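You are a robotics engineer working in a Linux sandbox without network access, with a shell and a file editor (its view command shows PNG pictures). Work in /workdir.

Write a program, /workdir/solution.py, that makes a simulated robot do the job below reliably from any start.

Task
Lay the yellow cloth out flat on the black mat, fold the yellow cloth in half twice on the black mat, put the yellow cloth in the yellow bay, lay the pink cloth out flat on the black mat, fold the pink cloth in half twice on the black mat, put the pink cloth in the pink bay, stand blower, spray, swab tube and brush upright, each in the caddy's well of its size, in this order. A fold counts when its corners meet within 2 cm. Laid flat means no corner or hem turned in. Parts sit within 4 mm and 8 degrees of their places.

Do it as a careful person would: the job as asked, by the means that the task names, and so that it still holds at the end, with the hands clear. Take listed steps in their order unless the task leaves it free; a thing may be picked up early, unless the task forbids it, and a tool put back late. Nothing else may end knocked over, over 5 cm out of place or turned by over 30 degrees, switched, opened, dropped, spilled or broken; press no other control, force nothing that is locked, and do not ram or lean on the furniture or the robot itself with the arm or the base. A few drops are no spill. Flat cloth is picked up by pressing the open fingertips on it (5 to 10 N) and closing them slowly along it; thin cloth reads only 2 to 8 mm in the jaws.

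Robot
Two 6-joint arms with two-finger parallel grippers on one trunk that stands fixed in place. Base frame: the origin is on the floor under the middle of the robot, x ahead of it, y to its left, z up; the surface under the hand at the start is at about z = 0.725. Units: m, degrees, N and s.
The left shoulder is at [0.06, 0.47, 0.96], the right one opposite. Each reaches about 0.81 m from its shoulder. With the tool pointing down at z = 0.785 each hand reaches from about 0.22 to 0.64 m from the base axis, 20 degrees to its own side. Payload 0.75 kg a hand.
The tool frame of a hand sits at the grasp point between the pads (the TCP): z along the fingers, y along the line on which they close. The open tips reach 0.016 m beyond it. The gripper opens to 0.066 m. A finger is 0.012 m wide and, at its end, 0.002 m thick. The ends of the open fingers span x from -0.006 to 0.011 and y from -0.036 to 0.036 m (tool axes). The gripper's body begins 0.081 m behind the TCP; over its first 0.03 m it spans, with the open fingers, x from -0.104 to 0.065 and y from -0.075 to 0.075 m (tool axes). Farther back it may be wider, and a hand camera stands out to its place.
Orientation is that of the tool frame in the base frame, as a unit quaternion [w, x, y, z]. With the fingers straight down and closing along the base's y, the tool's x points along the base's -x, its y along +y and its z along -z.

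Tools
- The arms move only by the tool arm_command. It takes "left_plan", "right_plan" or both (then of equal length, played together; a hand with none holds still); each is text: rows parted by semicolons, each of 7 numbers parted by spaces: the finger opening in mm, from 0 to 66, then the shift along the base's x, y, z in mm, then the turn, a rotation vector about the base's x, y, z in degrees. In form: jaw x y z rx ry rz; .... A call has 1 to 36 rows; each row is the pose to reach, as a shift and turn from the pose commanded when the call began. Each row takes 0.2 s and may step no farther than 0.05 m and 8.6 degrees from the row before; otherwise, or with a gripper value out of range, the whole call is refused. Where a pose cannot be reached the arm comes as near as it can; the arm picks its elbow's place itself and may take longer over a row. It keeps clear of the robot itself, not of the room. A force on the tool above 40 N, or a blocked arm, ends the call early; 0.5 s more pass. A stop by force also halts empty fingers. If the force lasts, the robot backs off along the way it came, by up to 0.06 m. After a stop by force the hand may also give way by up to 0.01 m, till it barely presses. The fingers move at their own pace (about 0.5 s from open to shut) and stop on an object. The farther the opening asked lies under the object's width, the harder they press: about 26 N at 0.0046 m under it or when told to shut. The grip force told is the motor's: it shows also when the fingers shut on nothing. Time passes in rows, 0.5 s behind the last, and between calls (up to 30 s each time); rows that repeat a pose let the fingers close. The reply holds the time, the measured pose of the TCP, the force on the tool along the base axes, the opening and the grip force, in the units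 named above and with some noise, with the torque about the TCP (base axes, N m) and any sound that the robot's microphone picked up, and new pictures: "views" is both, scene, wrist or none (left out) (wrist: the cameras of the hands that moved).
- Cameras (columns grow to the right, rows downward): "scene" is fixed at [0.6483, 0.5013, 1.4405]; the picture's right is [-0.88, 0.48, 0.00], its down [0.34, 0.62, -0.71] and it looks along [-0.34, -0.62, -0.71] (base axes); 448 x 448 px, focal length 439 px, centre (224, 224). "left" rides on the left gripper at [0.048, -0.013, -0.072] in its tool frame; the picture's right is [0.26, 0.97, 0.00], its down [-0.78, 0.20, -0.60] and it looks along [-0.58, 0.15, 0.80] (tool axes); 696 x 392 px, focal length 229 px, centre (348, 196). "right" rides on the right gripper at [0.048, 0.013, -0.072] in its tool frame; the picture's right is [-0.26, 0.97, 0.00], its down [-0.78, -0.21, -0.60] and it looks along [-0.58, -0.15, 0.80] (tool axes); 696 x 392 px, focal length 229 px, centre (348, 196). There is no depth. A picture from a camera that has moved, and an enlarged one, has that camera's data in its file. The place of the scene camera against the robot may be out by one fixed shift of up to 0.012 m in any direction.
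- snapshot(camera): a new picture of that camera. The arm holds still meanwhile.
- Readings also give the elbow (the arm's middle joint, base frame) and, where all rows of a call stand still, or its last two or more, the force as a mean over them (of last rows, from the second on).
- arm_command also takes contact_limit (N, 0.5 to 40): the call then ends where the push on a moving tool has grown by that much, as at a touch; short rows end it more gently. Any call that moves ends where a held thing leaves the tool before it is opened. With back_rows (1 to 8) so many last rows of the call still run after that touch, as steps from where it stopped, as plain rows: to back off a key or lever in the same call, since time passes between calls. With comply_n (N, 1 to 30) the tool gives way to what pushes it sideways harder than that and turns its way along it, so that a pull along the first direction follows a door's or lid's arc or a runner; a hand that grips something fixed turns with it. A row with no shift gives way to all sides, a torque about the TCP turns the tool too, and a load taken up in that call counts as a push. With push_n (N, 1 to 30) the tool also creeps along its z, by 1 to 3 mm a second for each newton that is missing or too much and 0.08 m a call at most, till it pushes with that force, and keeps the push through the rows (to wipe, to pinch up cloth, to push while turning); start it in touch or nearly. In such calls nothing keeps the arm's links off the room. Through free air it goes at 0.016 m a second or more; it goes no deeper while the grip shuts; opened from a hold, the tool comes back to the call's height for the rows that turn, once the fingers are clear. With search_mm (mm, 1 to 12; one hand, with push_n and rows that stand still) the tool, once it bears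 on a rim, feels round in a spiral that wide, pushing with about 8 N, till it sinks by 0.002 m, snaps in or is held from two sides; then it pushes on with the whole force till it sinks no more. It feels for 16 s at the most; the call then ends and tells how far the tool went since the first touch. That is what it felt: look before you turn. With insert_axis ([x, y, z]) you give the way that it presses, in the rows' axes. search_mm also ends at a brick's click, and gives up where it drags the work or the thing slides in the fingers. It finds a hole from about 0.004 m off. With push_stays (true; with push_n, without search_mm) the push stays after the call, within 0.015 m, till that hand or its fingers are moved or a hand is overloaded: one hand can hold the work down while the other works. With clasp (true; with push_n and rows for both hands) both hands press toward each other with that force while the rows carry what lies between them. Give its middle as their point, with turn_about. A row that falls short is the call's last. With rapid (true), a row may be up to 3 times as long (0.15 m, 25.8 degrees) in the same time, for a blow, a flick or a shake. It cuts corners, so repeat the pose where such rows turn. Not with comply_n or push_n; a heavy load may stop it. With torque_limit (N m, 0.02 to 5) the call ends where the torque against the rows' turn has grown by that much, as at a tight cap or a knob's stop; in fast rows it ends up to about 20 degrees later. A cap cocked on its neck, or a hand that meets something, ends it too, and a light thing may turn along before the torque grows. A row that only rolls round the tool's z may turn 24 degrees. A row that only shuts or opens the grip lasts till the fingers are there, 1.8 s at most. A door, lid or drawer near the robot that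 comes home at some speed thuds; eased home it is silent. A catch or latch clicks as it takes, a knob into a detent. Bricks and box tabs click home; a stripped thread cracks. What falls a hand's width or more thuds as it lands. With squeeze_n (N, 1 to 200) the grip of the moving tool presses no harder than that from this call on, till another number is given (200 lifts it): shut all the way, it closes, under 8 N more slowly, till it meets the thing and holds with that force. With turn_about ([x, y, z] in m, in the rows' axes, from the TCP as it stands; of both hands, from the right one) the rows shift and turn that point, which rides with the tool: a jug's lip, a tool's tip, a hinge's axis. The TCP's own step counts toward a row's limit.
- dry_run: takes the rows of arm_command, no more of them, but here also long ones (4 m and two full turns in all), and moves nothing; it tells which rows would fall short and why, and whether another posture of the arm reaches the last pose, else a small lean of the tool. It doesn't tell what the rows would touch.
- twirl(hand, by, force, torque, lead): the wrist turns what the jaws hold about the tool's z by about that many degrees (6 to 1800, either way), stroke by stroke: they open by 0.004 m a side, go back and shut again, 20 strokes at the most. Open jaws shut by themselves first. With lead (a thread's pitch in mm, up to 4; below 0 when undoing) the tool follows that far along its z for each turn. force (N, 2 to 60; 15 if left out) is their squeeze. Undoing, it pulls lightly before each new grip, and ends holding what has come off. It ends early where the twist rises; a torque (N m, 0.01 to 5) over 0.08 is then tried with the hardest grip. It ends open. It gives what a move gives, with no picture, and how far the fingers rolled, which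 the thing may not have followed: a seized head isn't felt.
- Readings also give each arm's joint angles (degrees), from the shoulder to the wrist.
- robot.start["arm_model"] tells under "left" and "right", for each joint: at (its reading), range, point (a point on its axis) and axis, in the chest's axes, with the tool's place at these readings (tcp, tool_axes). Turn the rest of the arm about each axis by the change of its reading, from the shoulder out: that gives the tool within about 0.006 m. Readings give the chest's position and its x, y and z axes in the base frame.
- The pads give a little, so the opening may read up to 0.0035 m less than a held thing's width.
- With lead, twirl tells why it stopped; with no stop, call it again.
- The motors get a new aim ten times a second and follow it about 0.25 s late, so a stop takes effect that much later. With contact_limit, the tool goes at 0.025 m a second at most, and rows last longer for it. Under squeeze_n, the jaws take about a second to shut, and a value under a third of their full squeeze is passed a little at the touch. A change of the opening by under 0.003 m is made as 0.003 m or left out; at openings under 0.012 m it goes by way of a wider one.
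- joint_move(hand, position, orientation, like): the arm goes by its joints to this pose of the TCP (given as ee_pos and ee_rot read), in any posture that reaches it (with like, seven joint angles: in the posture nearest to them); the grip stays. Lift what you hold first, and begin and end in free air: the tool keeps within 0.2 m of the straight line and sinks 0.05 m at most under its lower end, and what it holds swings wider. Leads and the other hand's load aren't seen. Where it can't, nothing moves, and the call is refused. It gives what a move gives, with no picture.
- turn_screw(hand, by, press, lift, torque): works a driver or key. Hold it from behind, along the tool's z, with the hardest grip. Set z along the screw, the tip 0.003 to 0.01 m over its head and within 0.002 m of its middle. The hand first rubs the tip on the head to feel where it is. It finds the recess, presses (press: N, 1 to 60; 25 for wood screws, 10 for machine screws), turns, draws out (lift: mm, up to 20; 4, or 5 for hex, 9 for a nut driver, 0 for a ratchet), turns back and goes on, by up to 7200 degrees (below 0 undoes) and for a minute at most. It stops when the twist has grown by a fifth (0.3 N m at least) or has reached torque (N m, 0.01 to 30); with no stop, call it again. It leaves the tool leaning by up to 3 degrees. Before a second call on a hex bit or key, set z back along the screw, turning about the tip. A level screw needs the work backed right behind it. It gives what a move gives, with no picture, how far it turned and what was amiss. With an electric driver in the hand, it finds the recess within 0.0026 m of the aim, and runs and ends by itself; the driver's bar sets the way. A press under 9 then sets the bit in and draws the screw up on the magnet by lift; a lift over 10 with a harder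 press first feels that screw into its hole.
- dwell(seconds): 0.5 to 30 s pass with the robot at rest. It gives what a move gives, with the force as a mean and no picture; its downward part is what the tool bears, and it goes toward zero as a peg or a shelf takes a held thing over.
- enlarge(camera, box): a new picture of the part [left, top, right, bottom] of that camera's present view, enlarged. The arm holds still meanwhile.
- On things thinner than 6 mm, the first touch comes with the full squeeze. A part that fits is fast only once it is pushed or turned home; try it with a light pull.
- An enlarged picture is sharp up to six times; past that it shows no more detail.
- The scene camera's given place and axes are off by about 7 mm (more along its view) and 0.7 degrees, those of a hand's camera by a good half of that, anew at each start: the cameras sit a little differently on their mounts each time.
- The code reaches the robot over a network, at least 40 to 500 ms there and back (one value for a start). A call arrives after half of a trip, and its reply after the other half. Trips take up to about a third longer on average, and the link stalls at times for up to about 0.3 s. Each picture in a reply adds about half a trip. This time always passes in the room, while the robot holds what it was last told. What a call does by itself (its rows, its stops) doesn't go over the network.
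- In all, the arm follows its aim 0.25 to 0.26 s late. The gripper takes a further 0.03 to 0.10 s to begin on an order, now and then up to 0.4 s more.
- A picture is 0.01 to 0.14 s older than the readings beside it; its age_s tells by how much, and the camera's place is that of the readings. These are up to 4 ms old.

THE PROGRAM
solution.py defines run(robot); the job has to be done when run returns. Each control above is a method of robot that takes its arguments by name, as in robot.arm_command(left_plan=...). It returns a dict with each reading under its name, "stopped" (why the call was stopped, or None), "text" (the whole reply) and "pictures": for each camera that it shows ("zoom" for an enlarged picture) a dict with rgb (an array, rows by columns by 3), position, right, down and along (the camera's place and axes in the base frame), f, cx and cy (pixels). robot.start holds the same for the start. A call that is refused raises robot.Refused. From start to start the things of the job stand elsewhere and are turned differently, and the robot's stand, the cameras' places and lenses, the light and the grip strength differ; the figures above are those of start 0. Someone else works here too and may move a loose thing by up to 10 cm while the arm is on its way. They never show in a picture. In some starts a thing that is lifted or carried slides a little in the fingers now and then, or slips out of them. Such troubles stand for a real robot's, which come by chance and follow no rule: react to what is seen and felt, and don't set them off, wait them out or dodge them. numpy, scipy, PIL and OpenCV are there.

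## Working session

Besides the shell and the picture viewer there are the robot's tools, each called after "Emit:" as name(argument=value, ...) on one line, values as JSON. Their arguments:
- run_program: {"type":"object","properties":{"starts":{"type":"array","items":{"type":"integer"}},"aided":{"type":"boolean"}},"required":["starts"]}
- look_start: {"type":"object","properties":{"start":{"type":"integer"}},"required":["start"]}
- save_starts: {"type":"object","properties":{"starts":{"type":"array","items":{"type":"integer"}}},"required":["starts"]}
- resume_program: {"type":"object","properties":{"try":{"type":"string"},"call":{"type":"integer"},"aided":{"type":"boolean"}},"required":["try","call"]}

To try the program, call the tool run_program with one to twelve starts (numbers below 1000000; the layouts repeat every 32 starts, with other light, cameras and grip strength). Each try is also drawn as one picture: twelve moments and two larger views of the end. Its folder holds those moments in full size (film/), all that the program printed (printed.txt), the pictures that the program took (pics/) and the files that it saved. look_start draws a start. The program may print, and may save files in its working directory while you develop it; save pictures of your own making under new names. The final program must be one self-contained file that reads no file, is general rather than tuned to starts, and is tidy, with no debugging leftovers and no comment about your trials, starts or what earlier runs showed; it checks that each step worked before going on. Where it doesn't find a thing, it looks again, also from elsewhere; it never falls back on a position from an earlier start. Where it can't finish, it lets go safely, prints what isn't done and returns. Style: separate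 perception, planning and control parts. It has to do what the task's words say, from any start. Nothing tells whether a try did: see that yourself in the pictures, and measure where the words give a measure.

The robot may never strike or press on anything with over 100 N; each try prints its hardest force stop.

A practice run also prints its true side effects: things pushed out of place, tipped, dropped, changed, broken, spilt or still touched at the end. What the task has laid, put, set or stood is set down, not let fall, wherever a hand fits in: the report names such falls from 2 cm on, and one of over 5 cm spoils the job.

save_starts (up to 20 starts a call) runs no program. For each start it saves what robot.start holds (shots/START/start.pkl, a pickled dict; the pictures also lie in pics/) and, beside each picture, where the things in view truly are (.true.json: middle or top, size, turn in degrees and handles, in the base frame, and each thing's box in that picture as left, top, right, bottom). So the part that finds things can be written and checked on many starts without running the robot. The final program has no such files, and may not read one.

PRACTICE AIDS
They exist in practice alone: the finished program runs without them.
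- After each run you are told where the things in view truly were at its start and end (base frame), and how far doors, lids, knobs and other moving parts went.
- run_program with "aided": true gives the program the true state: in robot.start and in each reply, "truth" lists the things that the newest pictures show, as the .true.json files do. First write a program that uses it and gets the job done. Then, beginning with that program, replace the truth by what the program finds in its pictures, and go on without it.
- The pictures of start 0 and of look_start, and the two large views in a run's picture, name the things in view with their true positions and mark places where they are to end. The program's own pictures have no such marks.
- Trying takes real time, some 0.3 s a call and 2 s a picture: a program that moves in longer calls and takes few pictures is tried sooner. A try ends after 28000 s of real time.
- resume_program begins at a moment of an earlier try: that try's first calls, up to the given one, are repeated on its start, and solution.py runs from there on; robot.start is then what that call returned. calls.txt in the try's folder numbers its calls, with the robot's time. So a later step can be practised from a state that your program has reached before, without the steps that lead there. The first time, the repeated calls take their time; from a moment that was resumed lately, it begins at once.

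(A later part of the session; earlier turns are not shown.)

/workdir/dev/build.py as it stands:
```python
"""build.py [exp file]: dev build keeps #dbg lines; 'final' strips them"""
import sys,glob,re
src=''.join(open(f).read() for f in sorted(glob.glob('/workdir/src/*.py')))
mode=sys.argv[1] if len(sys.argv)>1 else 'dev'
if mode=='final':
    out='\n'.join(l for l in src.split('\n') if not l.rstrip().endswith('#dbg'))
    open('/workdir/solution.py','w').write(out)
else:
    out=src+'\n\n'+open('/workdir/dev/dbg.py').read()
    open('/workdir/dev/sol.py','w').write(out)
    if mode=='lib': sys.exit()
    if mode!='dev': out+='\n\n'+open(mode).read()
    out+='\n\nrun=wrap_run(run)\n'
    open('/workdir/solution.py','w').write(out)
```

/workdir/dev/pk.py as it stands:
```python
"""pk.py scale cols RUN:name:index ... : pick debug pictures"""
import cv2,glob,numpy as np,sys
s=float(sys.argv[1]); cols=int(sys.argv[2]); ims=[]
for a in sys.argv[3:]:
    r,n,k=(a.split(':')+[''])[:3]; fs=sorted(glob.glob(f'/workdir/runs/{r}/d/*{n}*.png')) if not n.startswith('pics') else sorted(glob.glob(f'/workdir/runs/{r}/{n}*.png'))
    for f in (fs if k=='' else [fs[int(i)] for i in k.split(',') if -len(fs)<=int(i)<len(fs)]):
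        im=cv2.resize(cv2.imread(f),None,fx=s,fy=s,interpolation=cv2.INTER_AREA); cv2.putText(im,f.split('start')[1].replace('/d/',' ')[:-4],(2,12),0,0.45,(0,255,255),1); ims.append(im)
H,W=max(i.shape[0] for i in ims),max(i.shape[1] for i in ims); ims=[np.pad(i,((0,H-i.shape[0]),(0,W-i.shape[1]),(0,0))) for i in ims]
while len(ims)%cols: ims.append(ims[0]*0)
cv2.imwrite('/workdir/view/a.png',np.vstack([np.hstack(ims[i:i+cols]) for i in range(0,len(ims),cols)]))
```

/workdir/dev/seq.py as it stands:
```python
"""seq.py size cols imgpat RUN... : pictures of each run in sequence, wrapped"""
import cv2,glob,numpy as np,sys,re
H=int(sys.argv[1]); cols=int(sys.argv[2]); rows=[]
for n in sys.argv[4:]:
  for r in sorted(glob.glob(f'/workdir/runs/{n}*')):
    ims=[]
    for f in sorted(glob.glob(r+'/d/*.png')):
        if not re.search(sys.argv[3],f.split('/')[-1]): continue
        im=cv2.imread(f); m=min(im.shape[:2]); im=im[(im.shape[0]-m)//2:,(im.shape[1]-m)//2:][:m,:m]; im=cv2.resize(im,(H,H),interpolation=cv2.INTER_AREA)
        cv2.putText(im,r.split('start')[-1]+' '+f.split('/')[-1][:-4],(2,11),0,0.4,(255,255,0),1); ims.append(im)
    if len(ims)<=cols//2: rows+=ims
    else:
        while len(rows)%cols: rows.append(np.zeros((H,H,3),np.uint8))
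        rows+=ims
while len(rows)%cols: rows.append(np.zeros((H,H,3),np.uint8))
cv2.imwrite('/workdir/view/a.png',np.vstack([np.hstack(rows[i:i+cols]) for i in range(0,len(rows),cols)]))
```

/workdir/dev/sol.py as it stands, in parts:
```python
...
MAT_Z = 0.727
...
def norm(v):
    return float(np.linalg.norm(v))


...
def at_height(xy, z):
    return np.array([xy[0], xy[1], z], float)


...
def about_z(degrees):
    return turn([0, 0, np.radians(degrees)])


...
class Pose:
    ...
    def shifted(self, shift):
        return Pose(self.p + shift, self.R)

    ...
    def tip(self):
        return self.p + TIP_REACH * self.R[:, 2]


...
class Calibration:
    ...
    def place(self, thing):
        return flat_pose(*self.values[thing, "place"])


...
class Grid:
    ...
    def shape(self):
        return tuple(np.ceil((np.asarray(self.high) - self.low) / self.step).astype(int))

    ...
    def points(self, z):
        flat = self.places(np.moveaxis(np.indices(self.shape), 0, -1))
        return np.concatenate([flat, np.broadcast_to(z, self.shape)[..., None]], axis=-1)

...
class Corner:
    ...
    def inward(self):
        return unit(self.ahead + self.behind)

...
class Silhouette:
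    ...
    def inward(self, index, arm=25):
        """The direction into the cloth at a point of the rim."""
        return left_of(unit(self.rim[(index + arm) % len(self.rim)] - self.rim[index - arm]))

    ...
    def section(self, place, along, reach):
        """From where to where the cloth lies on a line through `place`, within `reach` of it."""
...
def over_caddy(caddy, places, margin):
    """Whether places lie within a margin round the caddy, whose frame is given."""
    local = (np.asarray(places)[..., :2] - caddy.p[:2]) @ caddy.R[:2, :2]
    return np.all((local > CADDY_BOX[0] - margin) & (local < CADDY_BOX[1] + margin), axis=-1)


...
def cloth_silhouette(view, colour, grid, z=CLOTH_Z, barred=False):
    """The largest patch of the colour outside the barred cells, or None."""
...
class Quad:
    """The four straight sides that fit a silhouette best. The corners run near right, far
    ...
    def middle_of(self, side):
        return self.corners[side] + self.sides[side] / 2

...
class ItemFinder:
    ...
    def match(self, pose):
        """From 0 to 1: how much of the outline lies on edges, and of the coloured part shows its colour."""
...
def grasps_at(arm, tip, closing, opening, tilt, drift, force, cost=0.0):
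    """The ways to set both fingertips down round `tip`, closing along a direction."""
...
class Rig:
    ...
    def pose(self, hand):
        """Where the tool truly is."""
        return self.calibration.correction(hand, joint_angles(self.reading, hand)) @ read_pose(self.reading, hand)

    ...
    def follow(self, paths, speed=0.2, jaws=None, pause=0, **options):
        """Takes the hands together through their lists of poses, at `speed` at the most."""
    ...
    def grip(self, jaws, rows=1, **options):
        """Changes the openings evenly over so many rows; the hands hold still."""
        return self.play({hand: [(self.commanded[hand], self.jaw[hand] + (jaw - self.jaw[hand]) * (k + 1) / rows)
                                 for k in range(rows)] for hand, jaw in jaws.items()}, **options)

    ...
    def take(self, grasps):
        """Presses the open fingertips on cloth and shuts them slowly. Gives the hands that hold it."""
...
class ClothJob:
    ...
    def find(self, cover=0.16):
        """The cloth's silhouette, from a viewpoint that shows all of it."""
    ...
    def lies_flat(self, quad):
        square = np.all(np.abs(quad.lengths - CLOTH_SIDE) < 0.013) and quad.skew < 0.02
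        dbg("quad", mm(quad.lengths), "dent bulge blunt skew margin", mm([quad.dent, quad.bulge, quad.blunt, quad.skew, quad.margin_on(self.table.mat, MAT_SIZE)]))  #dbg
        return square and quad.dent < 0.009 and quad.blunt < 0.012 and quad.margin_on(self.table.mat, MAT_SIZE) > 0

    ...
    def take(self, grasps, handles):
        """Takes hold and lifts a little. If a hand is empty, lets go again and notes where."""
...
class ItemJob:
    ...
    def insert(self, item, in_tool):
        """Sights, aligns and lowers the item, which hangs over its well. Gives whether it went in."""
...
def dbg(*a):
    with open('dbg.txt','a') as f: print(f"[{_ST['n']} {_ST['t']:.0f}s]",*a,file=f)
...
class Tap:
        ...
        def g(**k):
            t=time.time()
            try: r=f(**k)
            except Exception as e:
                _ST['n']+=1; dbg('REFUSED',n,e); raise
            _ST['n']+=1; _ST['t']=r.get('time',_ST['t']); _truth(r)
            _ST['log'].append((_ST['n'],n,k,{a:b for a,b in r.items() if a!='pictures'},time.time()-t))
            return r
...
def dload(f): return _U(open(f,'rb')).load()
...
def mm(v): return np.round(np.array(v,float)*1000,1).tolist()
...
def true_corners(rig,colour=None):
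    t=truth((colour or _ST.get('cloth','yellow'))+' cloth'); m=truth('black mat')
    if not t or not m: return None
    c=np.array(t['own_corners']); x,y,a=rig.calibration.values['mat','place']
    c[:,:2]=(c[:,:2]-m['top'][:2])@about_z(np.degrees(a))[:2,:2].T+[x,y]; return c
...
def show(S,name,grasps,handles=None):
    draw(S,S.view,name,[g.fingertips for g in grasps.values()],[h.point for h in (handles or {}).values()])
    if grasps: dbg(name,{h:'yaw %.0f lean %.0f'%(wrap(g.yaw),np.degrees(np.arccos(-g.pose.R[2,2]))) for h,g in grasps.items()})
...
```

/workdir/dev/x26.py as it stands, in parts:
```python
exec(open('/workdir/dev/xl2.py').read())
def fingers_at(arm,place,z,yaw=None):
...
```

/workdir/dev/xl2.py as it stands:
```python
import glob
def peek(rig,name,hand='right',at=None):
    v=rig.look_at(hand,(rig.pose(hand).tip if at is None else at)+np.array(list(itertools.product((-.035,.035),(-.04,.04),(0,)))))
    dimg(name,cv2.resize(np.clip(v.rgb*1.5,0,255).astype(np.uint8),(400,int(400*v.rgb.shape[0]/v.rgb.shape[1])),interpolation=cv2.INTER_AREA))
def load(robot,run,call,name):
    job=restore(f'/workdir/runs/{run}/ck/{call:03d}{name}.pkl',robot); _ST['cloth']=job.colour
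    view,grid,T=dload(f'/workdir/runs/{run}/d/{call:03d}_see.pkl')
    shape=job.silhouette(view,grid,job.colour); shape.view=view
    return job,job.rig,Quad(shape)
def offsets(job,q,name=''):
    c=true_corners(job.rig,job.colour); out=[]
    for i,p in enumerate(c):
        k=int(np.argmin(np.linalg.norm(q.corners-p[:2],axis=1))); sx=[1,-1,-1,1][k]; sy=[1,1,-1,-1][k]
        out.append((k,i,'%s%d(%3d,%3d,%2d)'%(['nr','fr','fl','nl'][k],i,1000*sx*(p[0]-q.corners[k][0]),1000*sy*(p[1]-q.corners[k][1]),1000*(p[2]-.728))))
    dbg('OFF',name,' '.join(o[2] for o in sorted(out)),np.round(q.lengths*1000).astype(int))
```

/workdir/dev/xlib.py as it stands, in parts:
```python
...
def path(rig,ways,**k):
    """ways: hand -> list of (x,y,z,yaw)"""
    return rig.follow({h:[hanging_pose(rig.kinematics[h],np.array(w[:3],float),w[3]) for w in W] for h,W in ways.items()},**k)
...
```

View /workdir/view/a.png

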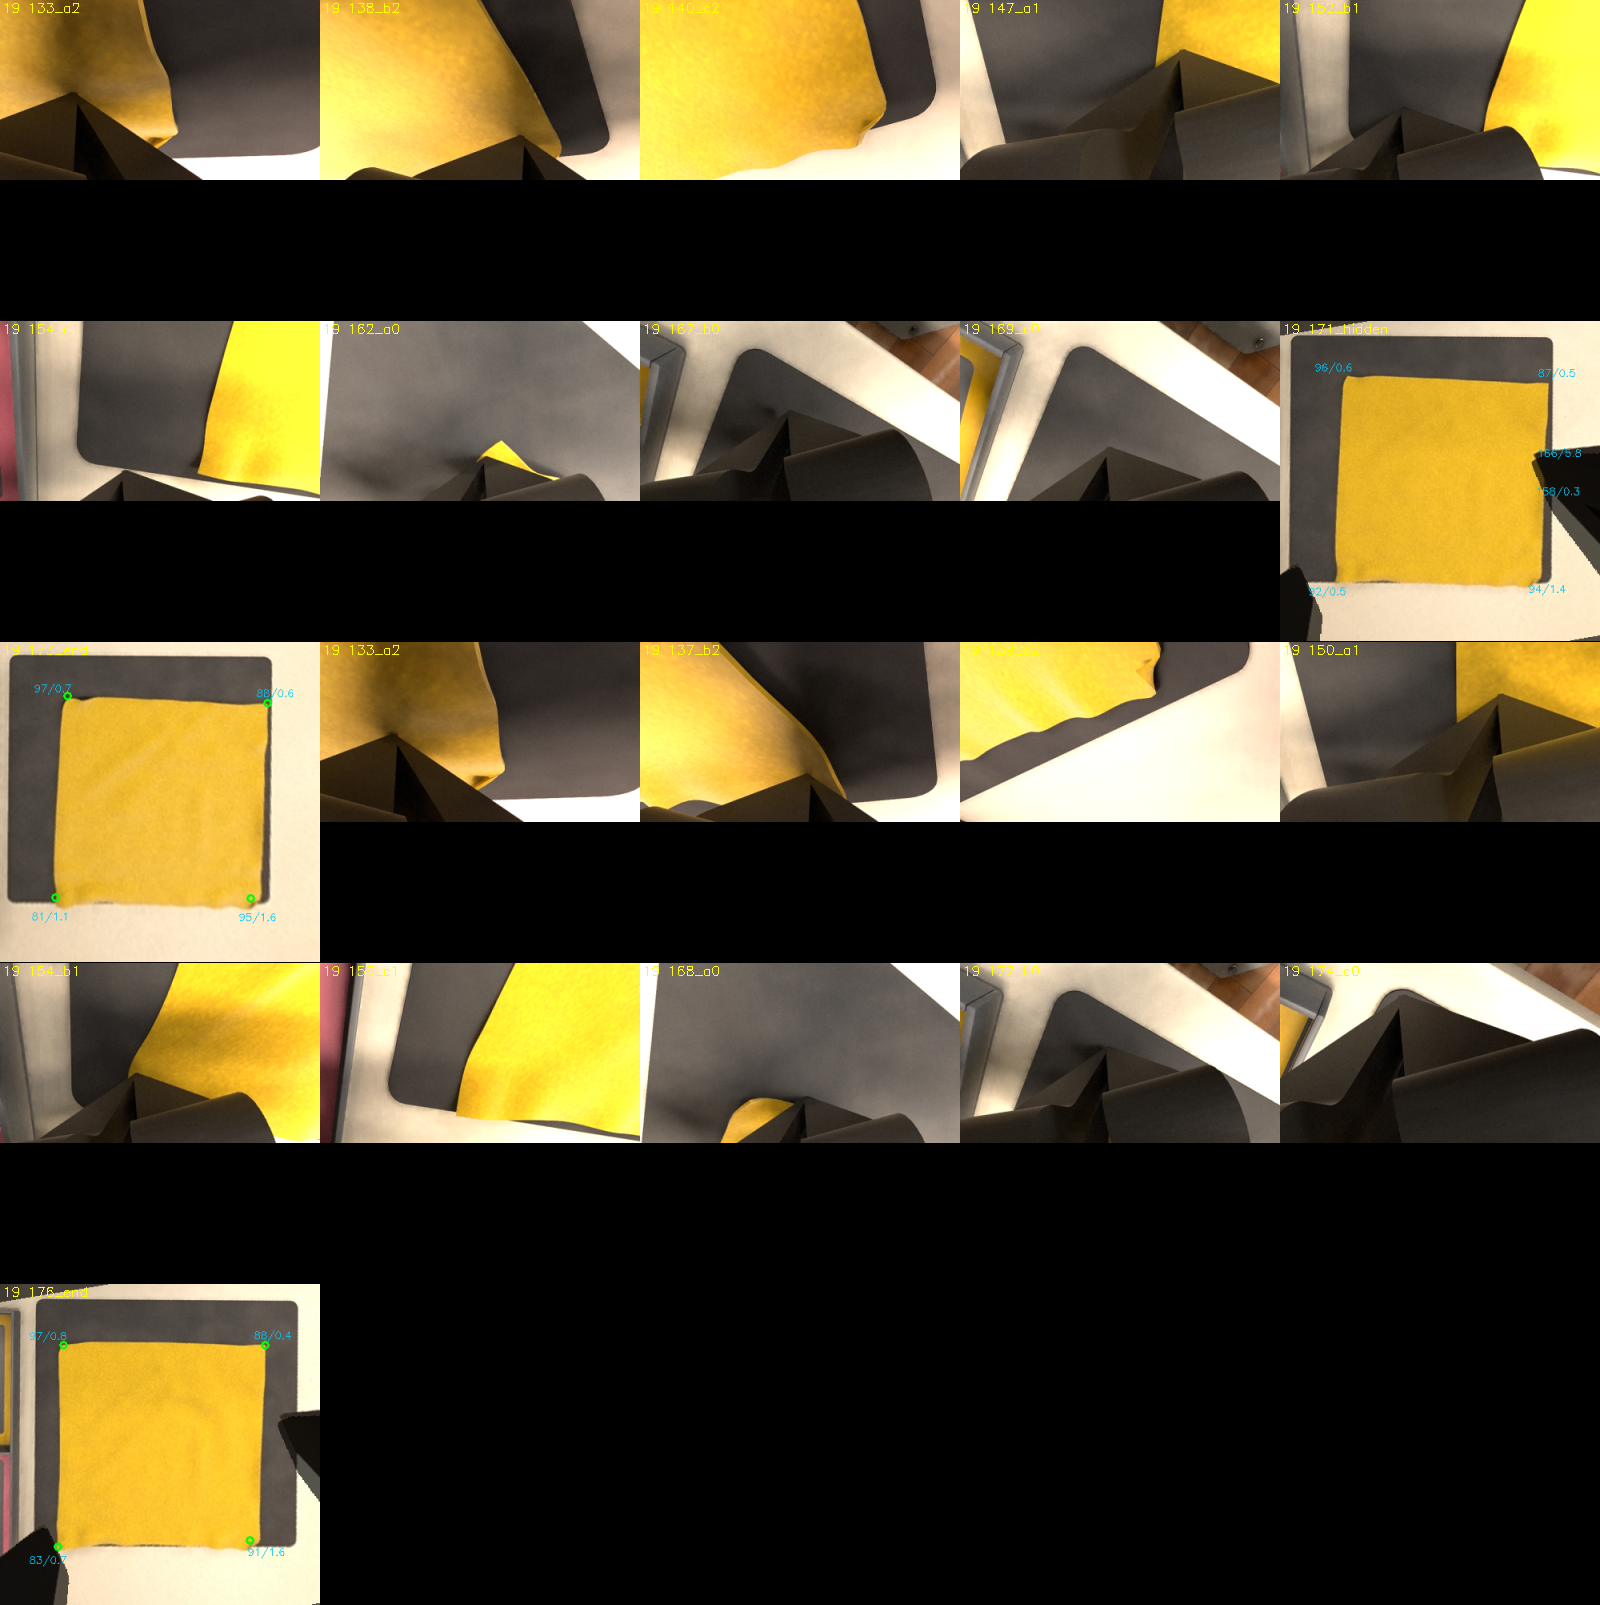

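```bash
cd /workdir && cat > dev/t18.py <<'E'
"""for each cloth: grasps near each true corner, then that corner's curl in the strip"""
import sys,glob,ast; sys.path.insert(0,'/workdir/dev')
from sol import *; from sol import _ST
for r in sys.argv[1:]:
 for d in sorted(glob.glob('/workdir/runs/'+r+'*')):
  hist={}; c=None; kind=''
  for l in open(d+'/dbg.txt'):
    m=re.match(r'\[(\d+) \d+s\] (.*)',l)
    if not m: continue
    n,t=int(m.group(1)),m.group(2)
    if t.startswith('see '):
        colour=t.split()[1]; v,g,T=dload(f'{d}/d/{n:03d}_see.pkl'); c=np.array(T[colour+' cloth']['own_corners']); x,y,a=v.calibration.values['mat','place']
        c[:,:2]=(c[:,:2]-T['black mat']['top'][:2])@about_z(np.degrees(a))[:2,:2].T+[x,y]
    elif t.startswith('spread merit'): kind='H' if 'True' in t else 'r'
    elif t.startswith('drag'): kind='d'
    elif t.startswith('fold1'): kind=''
    elif t.startswith('shut') and kind:
        for h,(p,f,w) in ast.literal_eval(t[5:]).items():
            D=np.linalg.norm(c[:,:2]-np.array(p[:2])/1000,axis=1)
            for i in np.flatnonzero(D<0.05): hist.setdefault((colour,i),[]).append('%s%s%d'%(kind,h[0].upper(),1000*D[i]))
    elif t.startswith('strip ['):
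        q=Quad(cloth_silhouette(v,colour,g,barred=over_caddy(v.calibration.place('caddy'),g.points(0.0),0.003)))
        for i,p in enumerate(c):
            k=int(np.argmin(np.linalg.norm(q.corners-p[:2],axis=1))); sx=[1,-1,-1,1][k]; sy=[1,1,-1,-1][k]
            print(d.split('start')[1],colour[0],i,['nr','fr','fl','nl'][k],'(%3d,%3d,%2d)'%(1000*sx*(p[0]-q.corners[k][0]),1000*sy*(p[1]-q.corners[k][1]),1000*(p[2]-.728)),' '.join(hist.get((colour,i),[])[-6:]),end=' | ' if i<3 else '\n')
E
python3 dev/t18.py 050
```

```text
18 y 0 fl ( 11,  4, 0) rL36 rL23 rL30 rR15 HR12 HL30 | 18 y 1 fr ( 10,  4, 2) rL48 rL16 rR39 rR33 HR31 HR28 | 18 y 2 fr (  8,  1, 2) rR27 rR37 rR31 HR25 HL34 rR24 | 18 y 3 fl ( 11, 12, 8) rL34 HL28 rL25 HL22 rL26 rL30
18 p 0 fl ( 12, 13,28) rL11 rL15 | 18 p 1 fr ( 14, 13,16) rR22 rR15 | 18 p 2 fr ( 31,  0,11) HR31 HR31 HR26 HR17 HR23 HR26 | 18 p 3 fl ( 26, 16,15) HL24 HL17 HL21 HL21 HL22 HL29
19 y 0 fr (  9,  2,12) rR27 rR31 | 19 y 1 fl ( 18, 15,10) rL23 | 19 y 2 fl (  7,  0, 0) rL20 HL30 HL33 | 19 y 3 fr ( 10,  7, 1) rL37 HR26 HR27
19 p 0 fr ( 10,  0, 2) HR25 | 19 p 1 fr (  8,  0, 3) rR24 | 19 p 2 fl ( 11,  6,16) rL26 | 19 p 3 fl ( 23, 15,12) dL16 rL48 HL32
20 y 0 fr ( 13,  5,10) rR27 rR20 | 20 y 1 fr ( 17,  2, 1) HR25 HR26 | 20 y 2 fl (  9,  4, 0) rL19 HL33 rR24 HL31 | 20 y 3 fl (  7,  3, 3) rL26 rL25
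20 p 0 fr (  9,  0, 7) rR37 | 20 p 1 fr (  9,  1, 1) rR20 HR24 | 20 p 2 fl ( 12,  2, 0) rL36 HL32 | 20 p 3 fl ( 22, 18,17) dL13 rL25
22 y 0 fr (  9,  1, 4) rR18 | 22 y 1 fr ( 13,  3, 0) HR26 | 22 y 2 fl (  6,  0, 0) dL24 HL30 | 22 y 3 fl (  4,  6, 0) dL28
22 p 0 fl (  5,  1, 5) rL20 | 22 p 1 fr ( 12, 14, 9) rR24 rR14 | 22 p 2 fr ( 11,  0, 0) HR26 HR30 HR32 | 22 p 3 fl ( 19, 19, 0) dL13 rL48 HL23 HL6 HL12
23 y 0 fr ( 11, -2,10) rR26 rR29 | 23 y 1 fl ( 12, 23,15) rL28 | 23 y 2 fl ( 12,  5, 6) rL21 HL33 | 23 y 3 fr (  0,  6, 0) rL11 HR26
23 p 0 fl ( 29,  4,10) rL26 | 23 p 1 fr (  5, 17, 9) rR27 rR34 rR23 | 23 p 2 fr (  6,  0, 2) rL35 rL37 HR28 HR26 HR29 HR35 | 23 p 3 fl ( 21, 19,15) dL15 HL27 HL26 HL26 HL18
25 y 0 fl (  7,  0, 0) rL20 HL25 | 25 y 1 fr (  8,  9, 0) rL13 HR21 | 25 y 2 fr (  4,  5,10) rR33 rR31 | 25 y 3 fl (  3,  4, 4) rL36
25 p 0 fl ( 13,  0, 1) rL17 HL27 | 25 p 1 fr (  9,  7, 0) rR20 rR28 HR22 | 25 p 2 fr (  5,  1, 3) HR29 rR31 | 25 p 3 fl ( 15, 18, 1) dL13 HL24
26 y 0 fl ( 10,  3, 0) HL17 | 26 y 1 fr ( 16,  1, 0) rR24 rR32 HR17 | 26 y 2 fr ( 14,  2,17) HR29 HR35 | 26 y 3 fl ( 11, 10,13) dL29 dL19 HL33 HL27
26 p 0 fl ( 24,  4, 9) rR49 rL39 HL5 | 26 p 1 fr ( 20, 20,13) rR23 rR35 HR27 | 26 p 2 fr ( 21,  2,13) HR12 HR19 | 26 p 3 fl (  7, 19,12) dL14 rL16 rL10 HL31 HL23
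```

```bash
cd /workdir && cat > dev/x27.py <<'E'
exec(open('/workdir/dev/xl2.py').read())
def trial(job,strip,opening,tilt,force,outside,drift):
    rig=job.rig; hand='right'; arm=rig.kinematics[hand]; inward=strip.inward(0)
    first,_=strip.shape.section(strip.middle_of(0)+0.02*inward,inward,0.04)
    edge=at_height(strip.middle_of(0)+(0.02+first)*inward,MAT_Z)
    middle = edge + at_height((opening / 2000 - outside) * inward, opening / 2000 * np.sin(np.radians(tilt)))
    grasp=grasps_at(arm, middle, inward, opening, tilt, at_height(drift * inward, edge[2] - middle[2]), force)[0]; G={hand:grasp}
    dbg('TRIAL',opening,tilt,force,outside,drift); c0=true_corners(rig)
    rig.take(G); peek(rig,'shut')
    here=rig.aim[hand]
    rig.follow({hand:[here.shifted(np.array([0,0.005,0.015])),here.shifted(np.array([0,0.03,0.04]))]},speed=0.08,pause=1); peek(rig,'up')
    c=true_corners(rig); dbg('MOVED',[mm(a-b) for a,b in zip(c,c0) if b[1]<strip.centre[1]])
    back=rig.pose(hand).tip[:2]
    rig.follow({hand:[here.shifted(np.array([0,0.0,0.02])),here.shifted(np.array([0,-0.012,0.016]))]},speed=0.08,pause=1)
    rig.grip({hand:18.0})
    rig.follow({hand:[here.shifted(np.array([0,-0.047,0.018])),here.shifted(np.array([0,-0.05,0.07]))]},speed=0.08)
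    strip=Quad(job.find(0.14)); offsets(job,strip); show(strip.shape,'back',{})
    return strip
def run(robot):
    job,rig,strip=load(robot,'050_start25',132,'strip')
    P=[(52,12,6,0.005,0.01),(44,18,6,0.005,0.01),(36,8,6,0.006,0.01),(60,16,6,0.005,0.01)]
    for p in P: strip=trial(job,strip,*p)
E
python3 dev/build.py dev/x27.py
```

```text
(no output)
```

Emit:
resume_program(try="050_start25", call=132, aided=true)

```text
start 25: the program ran to its end; ended at 318 s after 62 calls; force stops 0; side effects: none; picture: runs/055_start25/film.png
truly, at the start (base frame, m): yellow cloth middle [0.433, 0.09, 0.74], its own corners [[0.331, 0.049, 0.726], [0.401, 0.097, 0.726], [0.507, 0.026, 0.727], [0.428, 0.18, 0.727]], 29% lying open; black mat top [0.4, -0.15, 0.727], turned -90.0 degrees; yellow bay top [0.346, -0.42, 0.729], turned -90.0 degrees; pink cloth middle [0.37, 0.214, 0.741], its own corners [[0.379, 0.287, 0.726], [0.454, 0.232, 0.726], [0.353, 0.27, 0.729], [0.279, 0.244, 0.726]], 27% lying open; pink bay top [0.514, -0.42, 0.729], turned -90.0 degrees; air blower middle [0.379, -0.613, 0.777], turned -175.0 degrees; screen spray middle [0.282, -0.6, 0.777], turned -171.0 degrees; swab tube middle [0.545, -0.667, 0.764], turned -171.0 degrees; dusting brush middle [0.53, -0.607, 0.769], turned -101.0 degrees; cleaning caddy middle [0.43, -0.445, 0.739], turned -90.0 degrees
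truly, at the end (base frame, m): yellow cloth middle [0.338, -0.2, 0.731], its own corners [[0.394, -0.067, 0.728], [0.369, -0.31, 0.728], [0.392, -0.326, 0.731], [0.399, -0.077, 0.733]], 48% lying open; black mat top [0.4, -0.15, 0.727], turned -90.0 degrees; yellow bay top [0.346, -0.42, 0.729], turned -90.0 degrees; pink cloth middle [0.37, 0.214, 0.741], its own corners [[0.379, 0.287, 0.726], [0.454, 0.232, 0.726], [0.353, 0.27, 0.729], [0.279, 0.244, 0.726]], 27% lying open; pink bay top [0.514, -0.42, 0.729], turned -90.0 degrees; air blower middle [0.379, -0.613, 0.777], turned -175.0 degrees; screen spray middle [0.282, -0.6, 0.777], turned -171.0 degrees; swab tube middle [0.545, -0.667, 0.764], turned -171.0 degrees; dusting brush middle [0.53, -0.607, 0.769], turned -101.0 degrees; array drive middle [0.315, 0.479, 0.783], turned -90.0 degrees; array drive middle [0.315, 0.507, 0.783], turned -90.0 degrees; array drive middle [0.315, 0.451, 0.783], turned -90.0 degrees; array drive middle [0.315, 0.423, 0.783], turned -90.0 degrees; controller card middle [0.468, 0.488, 0.76], turned -90.0 degrees; memory module middle [0.434, 0.491, 0.748], turned -90.0 degrees; memory module middle [0.434, 0.409, 0.748], turned -90.0 degrees
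```

```bash
cd /workdir && python3 dev/pk.py 0.8 6 055_start25:: ; cut -c1-150 runs/055_start25/dbg.txt | grep -v "see yel"
```

```text
[132 0s] TRIAL 52 12 6 0.005 0.01
[141 245s] pressed {'right': ([347, -267, 732], [-1.2, -0.2, 4.0], 51.9)}
[142 247s] closing error {'right': ([0.3, -5.2, 0.7], [0.6, 10.0, -5.4])}
[142 247s] shut {'right': ([350, -261, 728], [-3.6, -3.3, 9.6], 3.6)}
[145 249s] MOVED [[-11.1, 35.0, 44.0], [-3.1, 48.0, 51.0]]
[150 257s] PAIRS [[4, -5, 4], [18, -5, 13]]
[150 257s] OFF  fr1( 22, 10, 0) fr2(  4,  5,13) fl0(  6,  0, 0) fl3(  2,  4, 4) [128 260 130 259]
[150 257s] TRIAL 44 18 6 0.005 0.01
[159 270s] pressed {'right': ([343, -271, 734], [-2.9, -1.5, 7.5], 43.7)}
[160 272s] closing error {'right': ([0.2, -4.6, 2.6], [0.2, 10.0, -6.8])}
[160 272s] shut {'right': ([347, -265, 730], [-2.4, -3.0, 9.1], 3.9)}
[163 274s] MOVED [[-15.1, 24.0, 32.0], [-11.1, 20.0, 35.0]]
[168 281s] PAIRS [[5, -5, 4], [24, -10, 8]]
[168 281s] OFF  fr1( 27, 10, 0) fr2(  3,  0, 8) fl0(  7,  0, 0) fl3(  2,  4, 4) [129 256 129 253]
[168 281s] TRIAL 36 8 6 0.006 0.01
[173 289s] pressed {'right': ([344, -285, 729], [-0.0, -0.1, 5.0], 35.9)}
[174 291s] closing error {'right': ([-0.9, -4.1, 1.3], [0.3, 10.0, -2.5])}
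[174 291s] shut {'right': ([345, -278, 728], [-0.8, -1.3, 5.0], 3.6)}
[177 293s] MOVED [[-7.1, 20.0, 38.0], [-6.1, 29.0, 41.0]]
[182 301s] PAIRS [[5, -10, 5], [23, -8, 9]]
[182 301s] OFF  fr1( 24, 11, 0) fr2(  1,  3, 9) fl0(  6,  0, 0) fl3(  1,  9, 5) [128 258 130 249]
[182 301s] TRIAL 60 16 6 0.005 0.01
[185 306s] pressed {'right': ([341, -287, 739], [-0.9, 2.0, 7.0], 59.2)}
[186 308s] closing error {'right': ([-2.9, -2.4, 2.3], [0.3, 10.0, -8.3])}
[186 308s] shut {'right': ([339, -281, 729], [-1.4, -1.7, 5.4], 5.8)}
[189 310s] MOVED [[-17.1, 30.0, 32.0], [-23.1, 18.9, 24.0]]
[194 318s] PAIRS [[5, -10, 5], [23, -16, 3]]
[194 318s] OFF  fr1( 30, 15, 0) fr2(  7,  0, 3) fl0(  8,  1, 0) fl3(  3, 11, 5) [126 260 131 244]
[194 318s] real time 137 cpu 3
```

View /workdir/view/a.png

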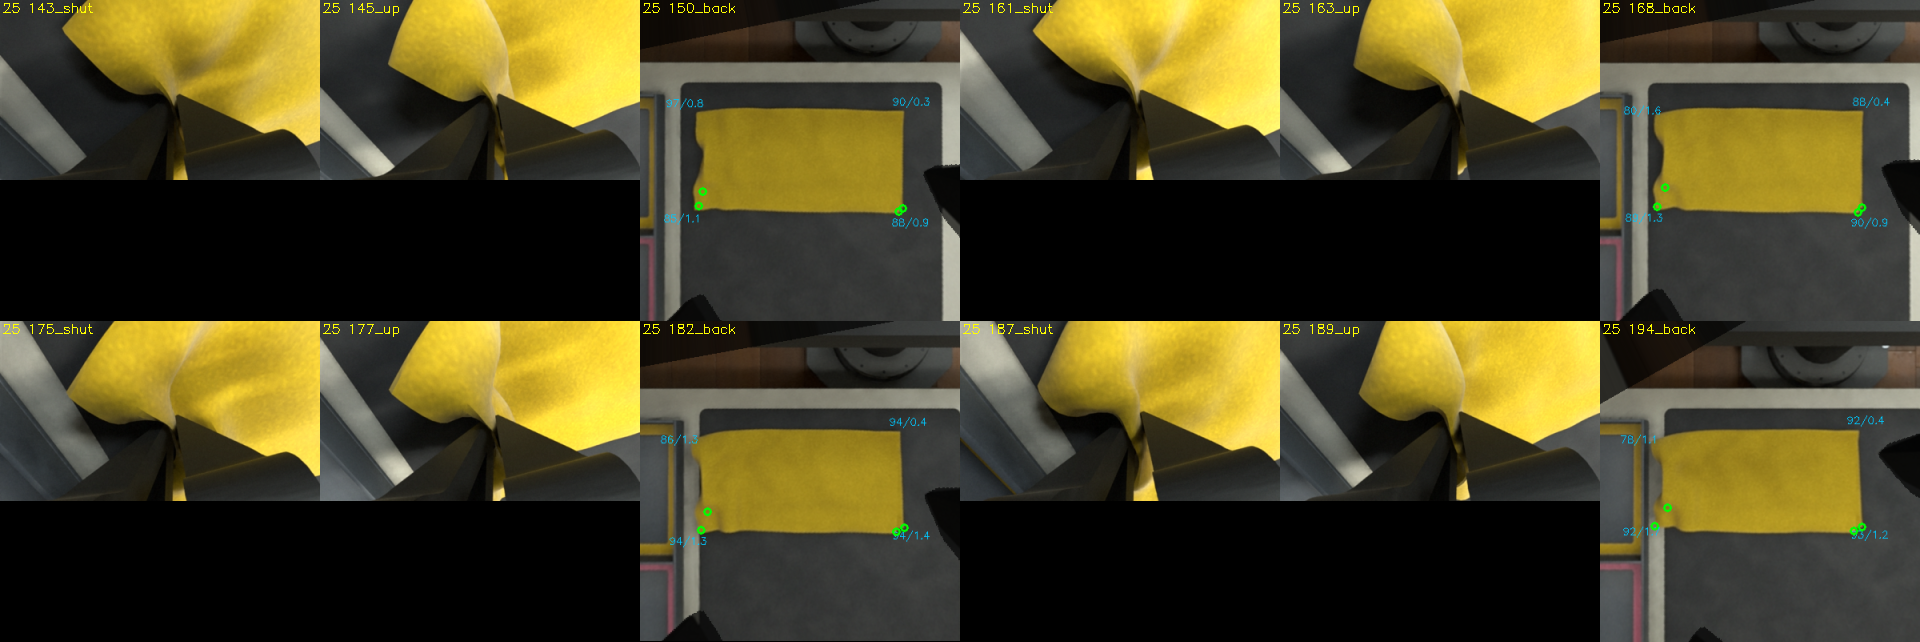

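```bash
cd /workdir && python3 dev/seq.py 240 8 'spread|drag|fold1' 050_start21; grep -E "quad|MISSED|taut neat|STOP|SET DOWN|UNFIN" runs/050_start21/dbg.txt | sed 's/dent bulge blunt skew margin//' | cut -c1-90 | awk '{printf "%s\n",$0}' | grep -v "taut neat" | tail -32
```

```text
[91 163s] quad [203.4, 120.8, 122.8, 260.8]  [38.2, 26.0, 45.5, 74.6, -107.6]
[114 201s] quad [226.9, 355.2, 169.4, 181.9]  [70.9, 13.0, 109.7, 173.6, -129.9]
[123 226s] STOP stopped in row 3 (left hand): the held thing left the tool; the commanded 
[123 226s] MISSED ['left']
[127 233s] quad [205.1, 134.0, 188.5, 265.4]  [26.7, 31.2, 29.9, 132.3, -114.7]
[146 268s] quad [181.9, 231.4, 219.7, 253.9]  [14.6, 5.6, 19.4, 9.9, -85.0]
[172 308s] quad [310.6, 200.0, 163.0, 148.0]  [26.0, 16.4, 36.7, 118.3, -64.7]
[194 353s] quad [252.5, 263.4, 151.1, 226.0]  [26.2, 8.5, 34.1, 38.8, -119.0]
[203 369s] STOP stopped in row 1 (left hand): the held thing left the tool; the commanded 
[220 395s] quad [265.1, 260.3, 156.7, 123.3]  [6.3, 11.2, 15.4, 115.0, -77.6]
[242 434s] quad [187.2, 140.7, 205.0, 236.1]  [37.0, 28.1, 11.9, 21.6, -142.5]
[262 469s] quad [224.4, 403.9, 215.0, 74.1]  [10.6, 10.4, 29.6, 9.0, -124.0]
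[281 504s] quad [192.3, 152.1, 86.7, 344.3]  [26.4, 34.8, 32.7, 81.7, -85.5]
[302 540s] quad [181.0, 174.7, 67.5, 315.9]  [19.6, 30.8, 20.3, 80.1, -90.6]
[314 564s] quad [225.0, 69.7, 196.9, 365.3]  [14.6, 12.4, 22.0, 40.3, -52.8]
[315 568s] STOP None time: 568.4
[315 568s] MISSED ['left', 'right']
[323 581s] quad [227.5, 57.2, 206.0, 371.0]  [9.4, 11.1, 23.9, 26.2, -55.5]
[341 613s] quad [238.3, 26.7, 266.9, 380.8]  [-11.9, 170.3, 23.0, 31.1, -138.3]
[361 647s] quad [127.0, 298.1, 252.5, 113.5]  [34.5, 34.6, 26.8, 176.8, -92.7]
[370 662s] MISSED ['left']
[374 669s] quad [126.1, 303.7, 241.5, 108.6]  [28.7, 24.2, 22.6, 167.4, -93.4]
[389 698s] quad [27.7, 311.8, 225.6, 237.6]  [10.4, 24.9, 15.1, 95.3, -68.4]
[398 713s] MISSED ['right']
[404 722s] quad [39.4, 306.2, 225.3, 240.8]  [9.4, 14.7, 12.1, 103.7, -75.6]
[423 756s] quad [201.4, 245.5, 214.0, 255.0]  [8.2, 5.6, 10.4, 13.2, -81.0]
[432 771s] MISSED ['right']
[436 778s] quad [198.3, 252.9, 212.1, 252.3]  [11.6, 4.4, 14.6, 14.3, -91.2]
[455 813s] quad [209.7, 244.8, 197.3, 253.8]  [13.0, 3.7, 18.3, 9.0, -105.1]
[475 849s] quad [247.0, 251.1, 226.3, 260.5]  [6.7, 8.7, 8.5, 3.4, 22.8]
[494 882s] STOP None time: 882.2
[495 884s] UNFINISHED the yellow cloth could not be laid flat
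```

View /workdir/view/a.png

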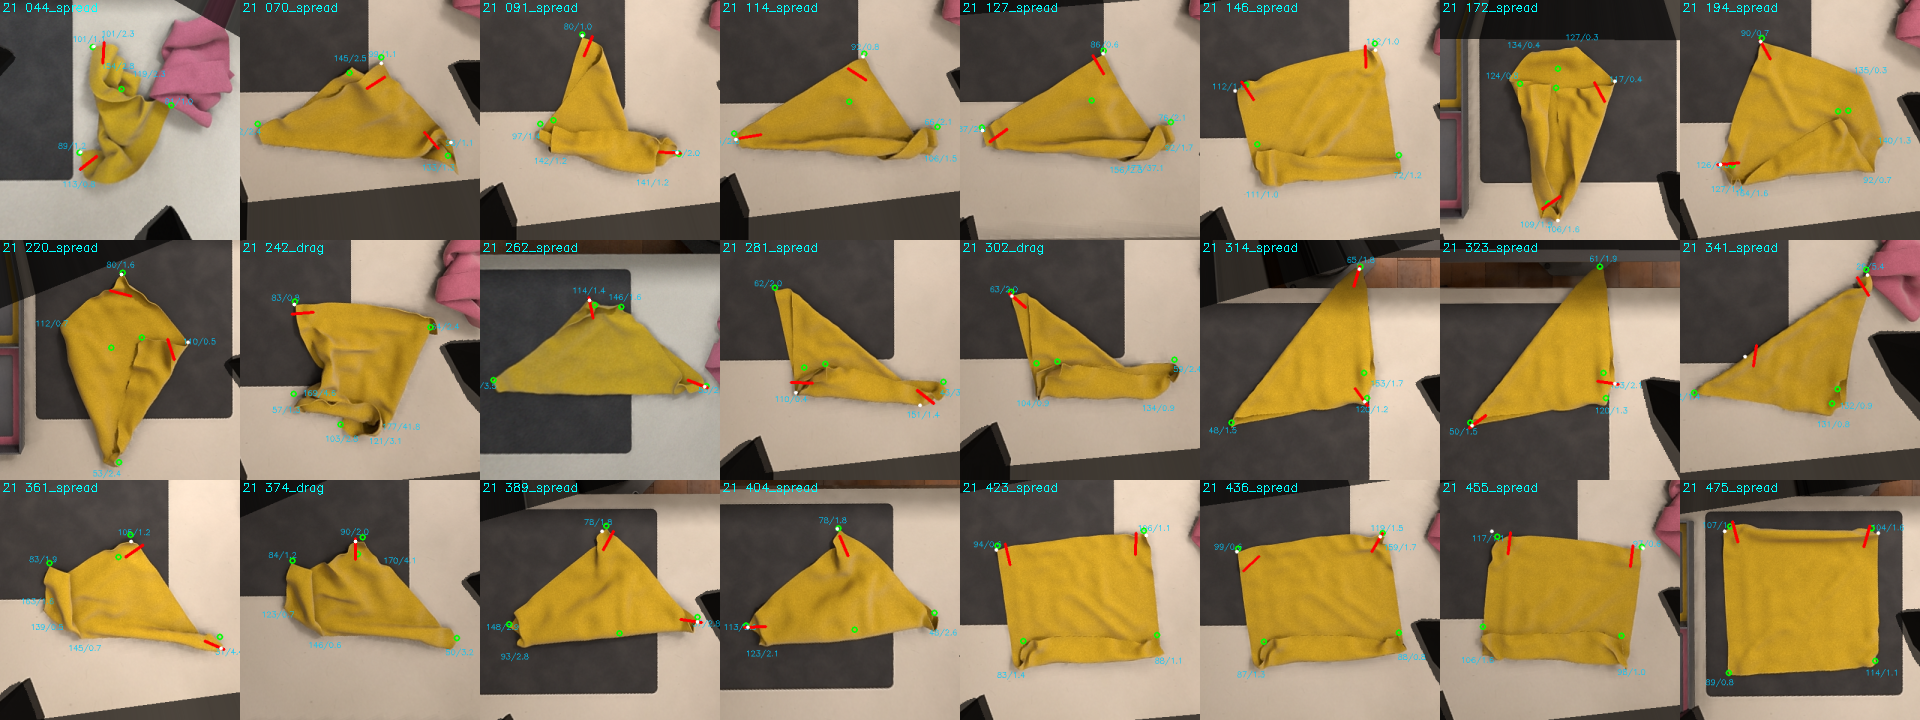

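```bash
cd /workdir && awk -F'[][ ]' '$2>=127 && $2<=172' runs/050_start21/dbg.txt | grep -v "closing error" | cut -c1-170; cat dev/lg.py; python3 dev/lg.py 050_start21 141 143
```

```text
[127 233s] see yellow area 0.47 open 0.44 top 0.753
[127 233s] quad [205.1, 134.0, 188.5, 265.4] dent bulge blunt skew margin [26.7, 31.2, 29.9, 132.3, -114.7]
[127 233s] spread merit [1.3, 1.01] hem False
[127 233s] spread {'left': 'yaw -61 lean 18', 'right': 'yaw 37 lean 12'}
[135 246s] pressed {'left': ([499, 3, 731], [-4.1, 5.2, 5.5], 36.1), 'right': ([619, -163, 732], [-4.4, -3.1, 6.7], 35.9)}
[136 248s] shut {'left': ([502, -1, 730], [-4.3, 3.7, 5.3], 2.1), 'right': ([620, -158, 732], [1.4, 0.7, 9.6], 2.1)}
[137 249s] lifted {'left': ([502, 5, 741], [0.9, -0.4, -1.6], 2.1), 'right': ([613, -160, 743], [3.1, 3.6, -1.7], 2.1)}
[139 253s] tauten [220.8, 198.3, 11.2] 1.3
[140 255s] tauten [242.8, 203.6, 5.3] 25.3
[140 255s] taut neat False {'left': ([355, 83, 1032], [3.9, -13.8, 0.8], 2.1), 'right': ([356, -120, 1031], [3.1, 11.5, 1.4], 2.3)}
[142 260s] laid {'left': ([603, 81, 751], [1.0, -0.8, 0.8], 2.1), 'right': ([605, -116, 742], [-4.7, -3.4, 1.2], 2.1)}
[146 268s] see yellow area 0.74 open 0.72 top 0.751
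[146 268s] quad [181.9, 231.4, 219.7, 253.9] dent bulge blunt skew margin [14.6, 5.6, 19.4, 9.9, -85.0]
[146 268s] spread merit [1.18, 0.55] hem True
[146 268s] spread {'left': 'yaw -88 lean 8', 'right': 'yaw 123 lean 14'}
[153 280s] pressed {'left': ([425, 39, 728], [-3.1, 3.7, 5.1], 36.1), 'right': ([480, -157, 735], [-2.8, -1.6, 6.2], 36.3)}
[154 282s] shut {'left': ([429, 33, 726], [-3.3, 2.8, 4.0], 0.5), 'right': ([488, -152, 734], [-4.8, -2.8, 8.6], 2.1)}
[155 283s] lifted {'left': ([431, 35, 744], [0.8, -1.5, -0.9], 0.5), 'right': ([486, -155, 748], [1.7, 1.0, -1.5], 2.1)}
[157 287s] tauten [219.6, 209.5, 21.1] -5.6
[158 288s] tauten [241.6, 231.7, 22.2] -5.9
[159 289s] tauten [263.6, 249.7, 18.0] 7.4
[160 290s] tauten [285.6, 271.0, 21.3] 5.9
[161 291s] tauten [307.6, 294.8, 23.8] 6.8
[162 292s] tauten [329.6, 317.6, 22.8] 7.1
[163 293s] tauten [351.6, 339.0, 21.4] 7.1
[164 294s] tauten [373.6, 361.1, 22.1] 5.3
[164 294s] taut neat False {'left': ([363, 161, 1036], [3.3, -3.2, 1.1], 0.5), 'right': ([363, -200, 1035], [2.0, 2.1, 0.0], 2.1)}
[166 300s] laid {'left': ([599, 156, 748], [-3.8, 2.2, 0.3], 0.5), 'right': ([601, -196, 748], [-3.2, -0.3, 0.9], 2.1)}
[170 306s] hidden 0.198
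[172 308s] see yellow area 0.48 open 0.47 top 0.758
[172 308s] quad [310.6, 200.0, 163.0, 148.0] dent bulge blunt skew margin [26.0, 16.4, 36.7, 118.3, -64.7]
[172 308s] spread merit [0.57, 0.46] hem False
[172 308s] spread {'left': 'yaw -62 lean 32', 'right': 'yaw 36 lean 4'}
import sys,pickle,glob,re,numpy as np
r=glob.glob(f'/workdir/runs/{sys.argv[1]}*')[0]; a,b=int(sys.argv[2]),int(sys.argv[3]); h=sys.argv[4] if len(sys.argv)>4 else None
for n,name,k,rep,t in pickle.load(open(r+'/log.pkl','rb')):
    if a<=n<=b:
        extra=[l for l in rep['text'].split('\n') if not re.match(r'(left_|right_|time|chest)',l)]
        print(n,name,rep.get('time'),{x:(v.count(';')+1 if 'plan' in x else v) for x,v in k.items()},' | '.join(extra)[:300])
        if h and h+'_ee_pos' in rep: print('    ',rep[h+'_ee_pos'],rep[h+'_joint angles'],rep[h+'_ft_force'],rep[h+'_width'],rep[h+'_grip_force'])
141 arm_command 256.6 {'left_plan': 6, 'right_plan': 6} left joints allow a turn about the tool's z of: [130.0, -210.0] | right joints allow a turn about the tool's z of: [120.0, -230.0]
142 arm_command 260.5 {'left_plan': 16, 'right_plan': 16} left joints allow a turn about the tool's z of: [110.0, -230.0] | right joints allow a turn about the tool's z of: [140.0, -200.0]
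143 arm_command 261.7 {'left_plan': 1, 'right_plan': 1} left joints allow a turn about the tool's z of: [110.0, -230.0] | right joints allow a turn about the tool's z of: [140.0, -200.0]
```

```bash
cd /workdir && python3 dev/seq.py 240 8 'spread|drag|fold1' 050_start18 
```

```text
(no output)
```

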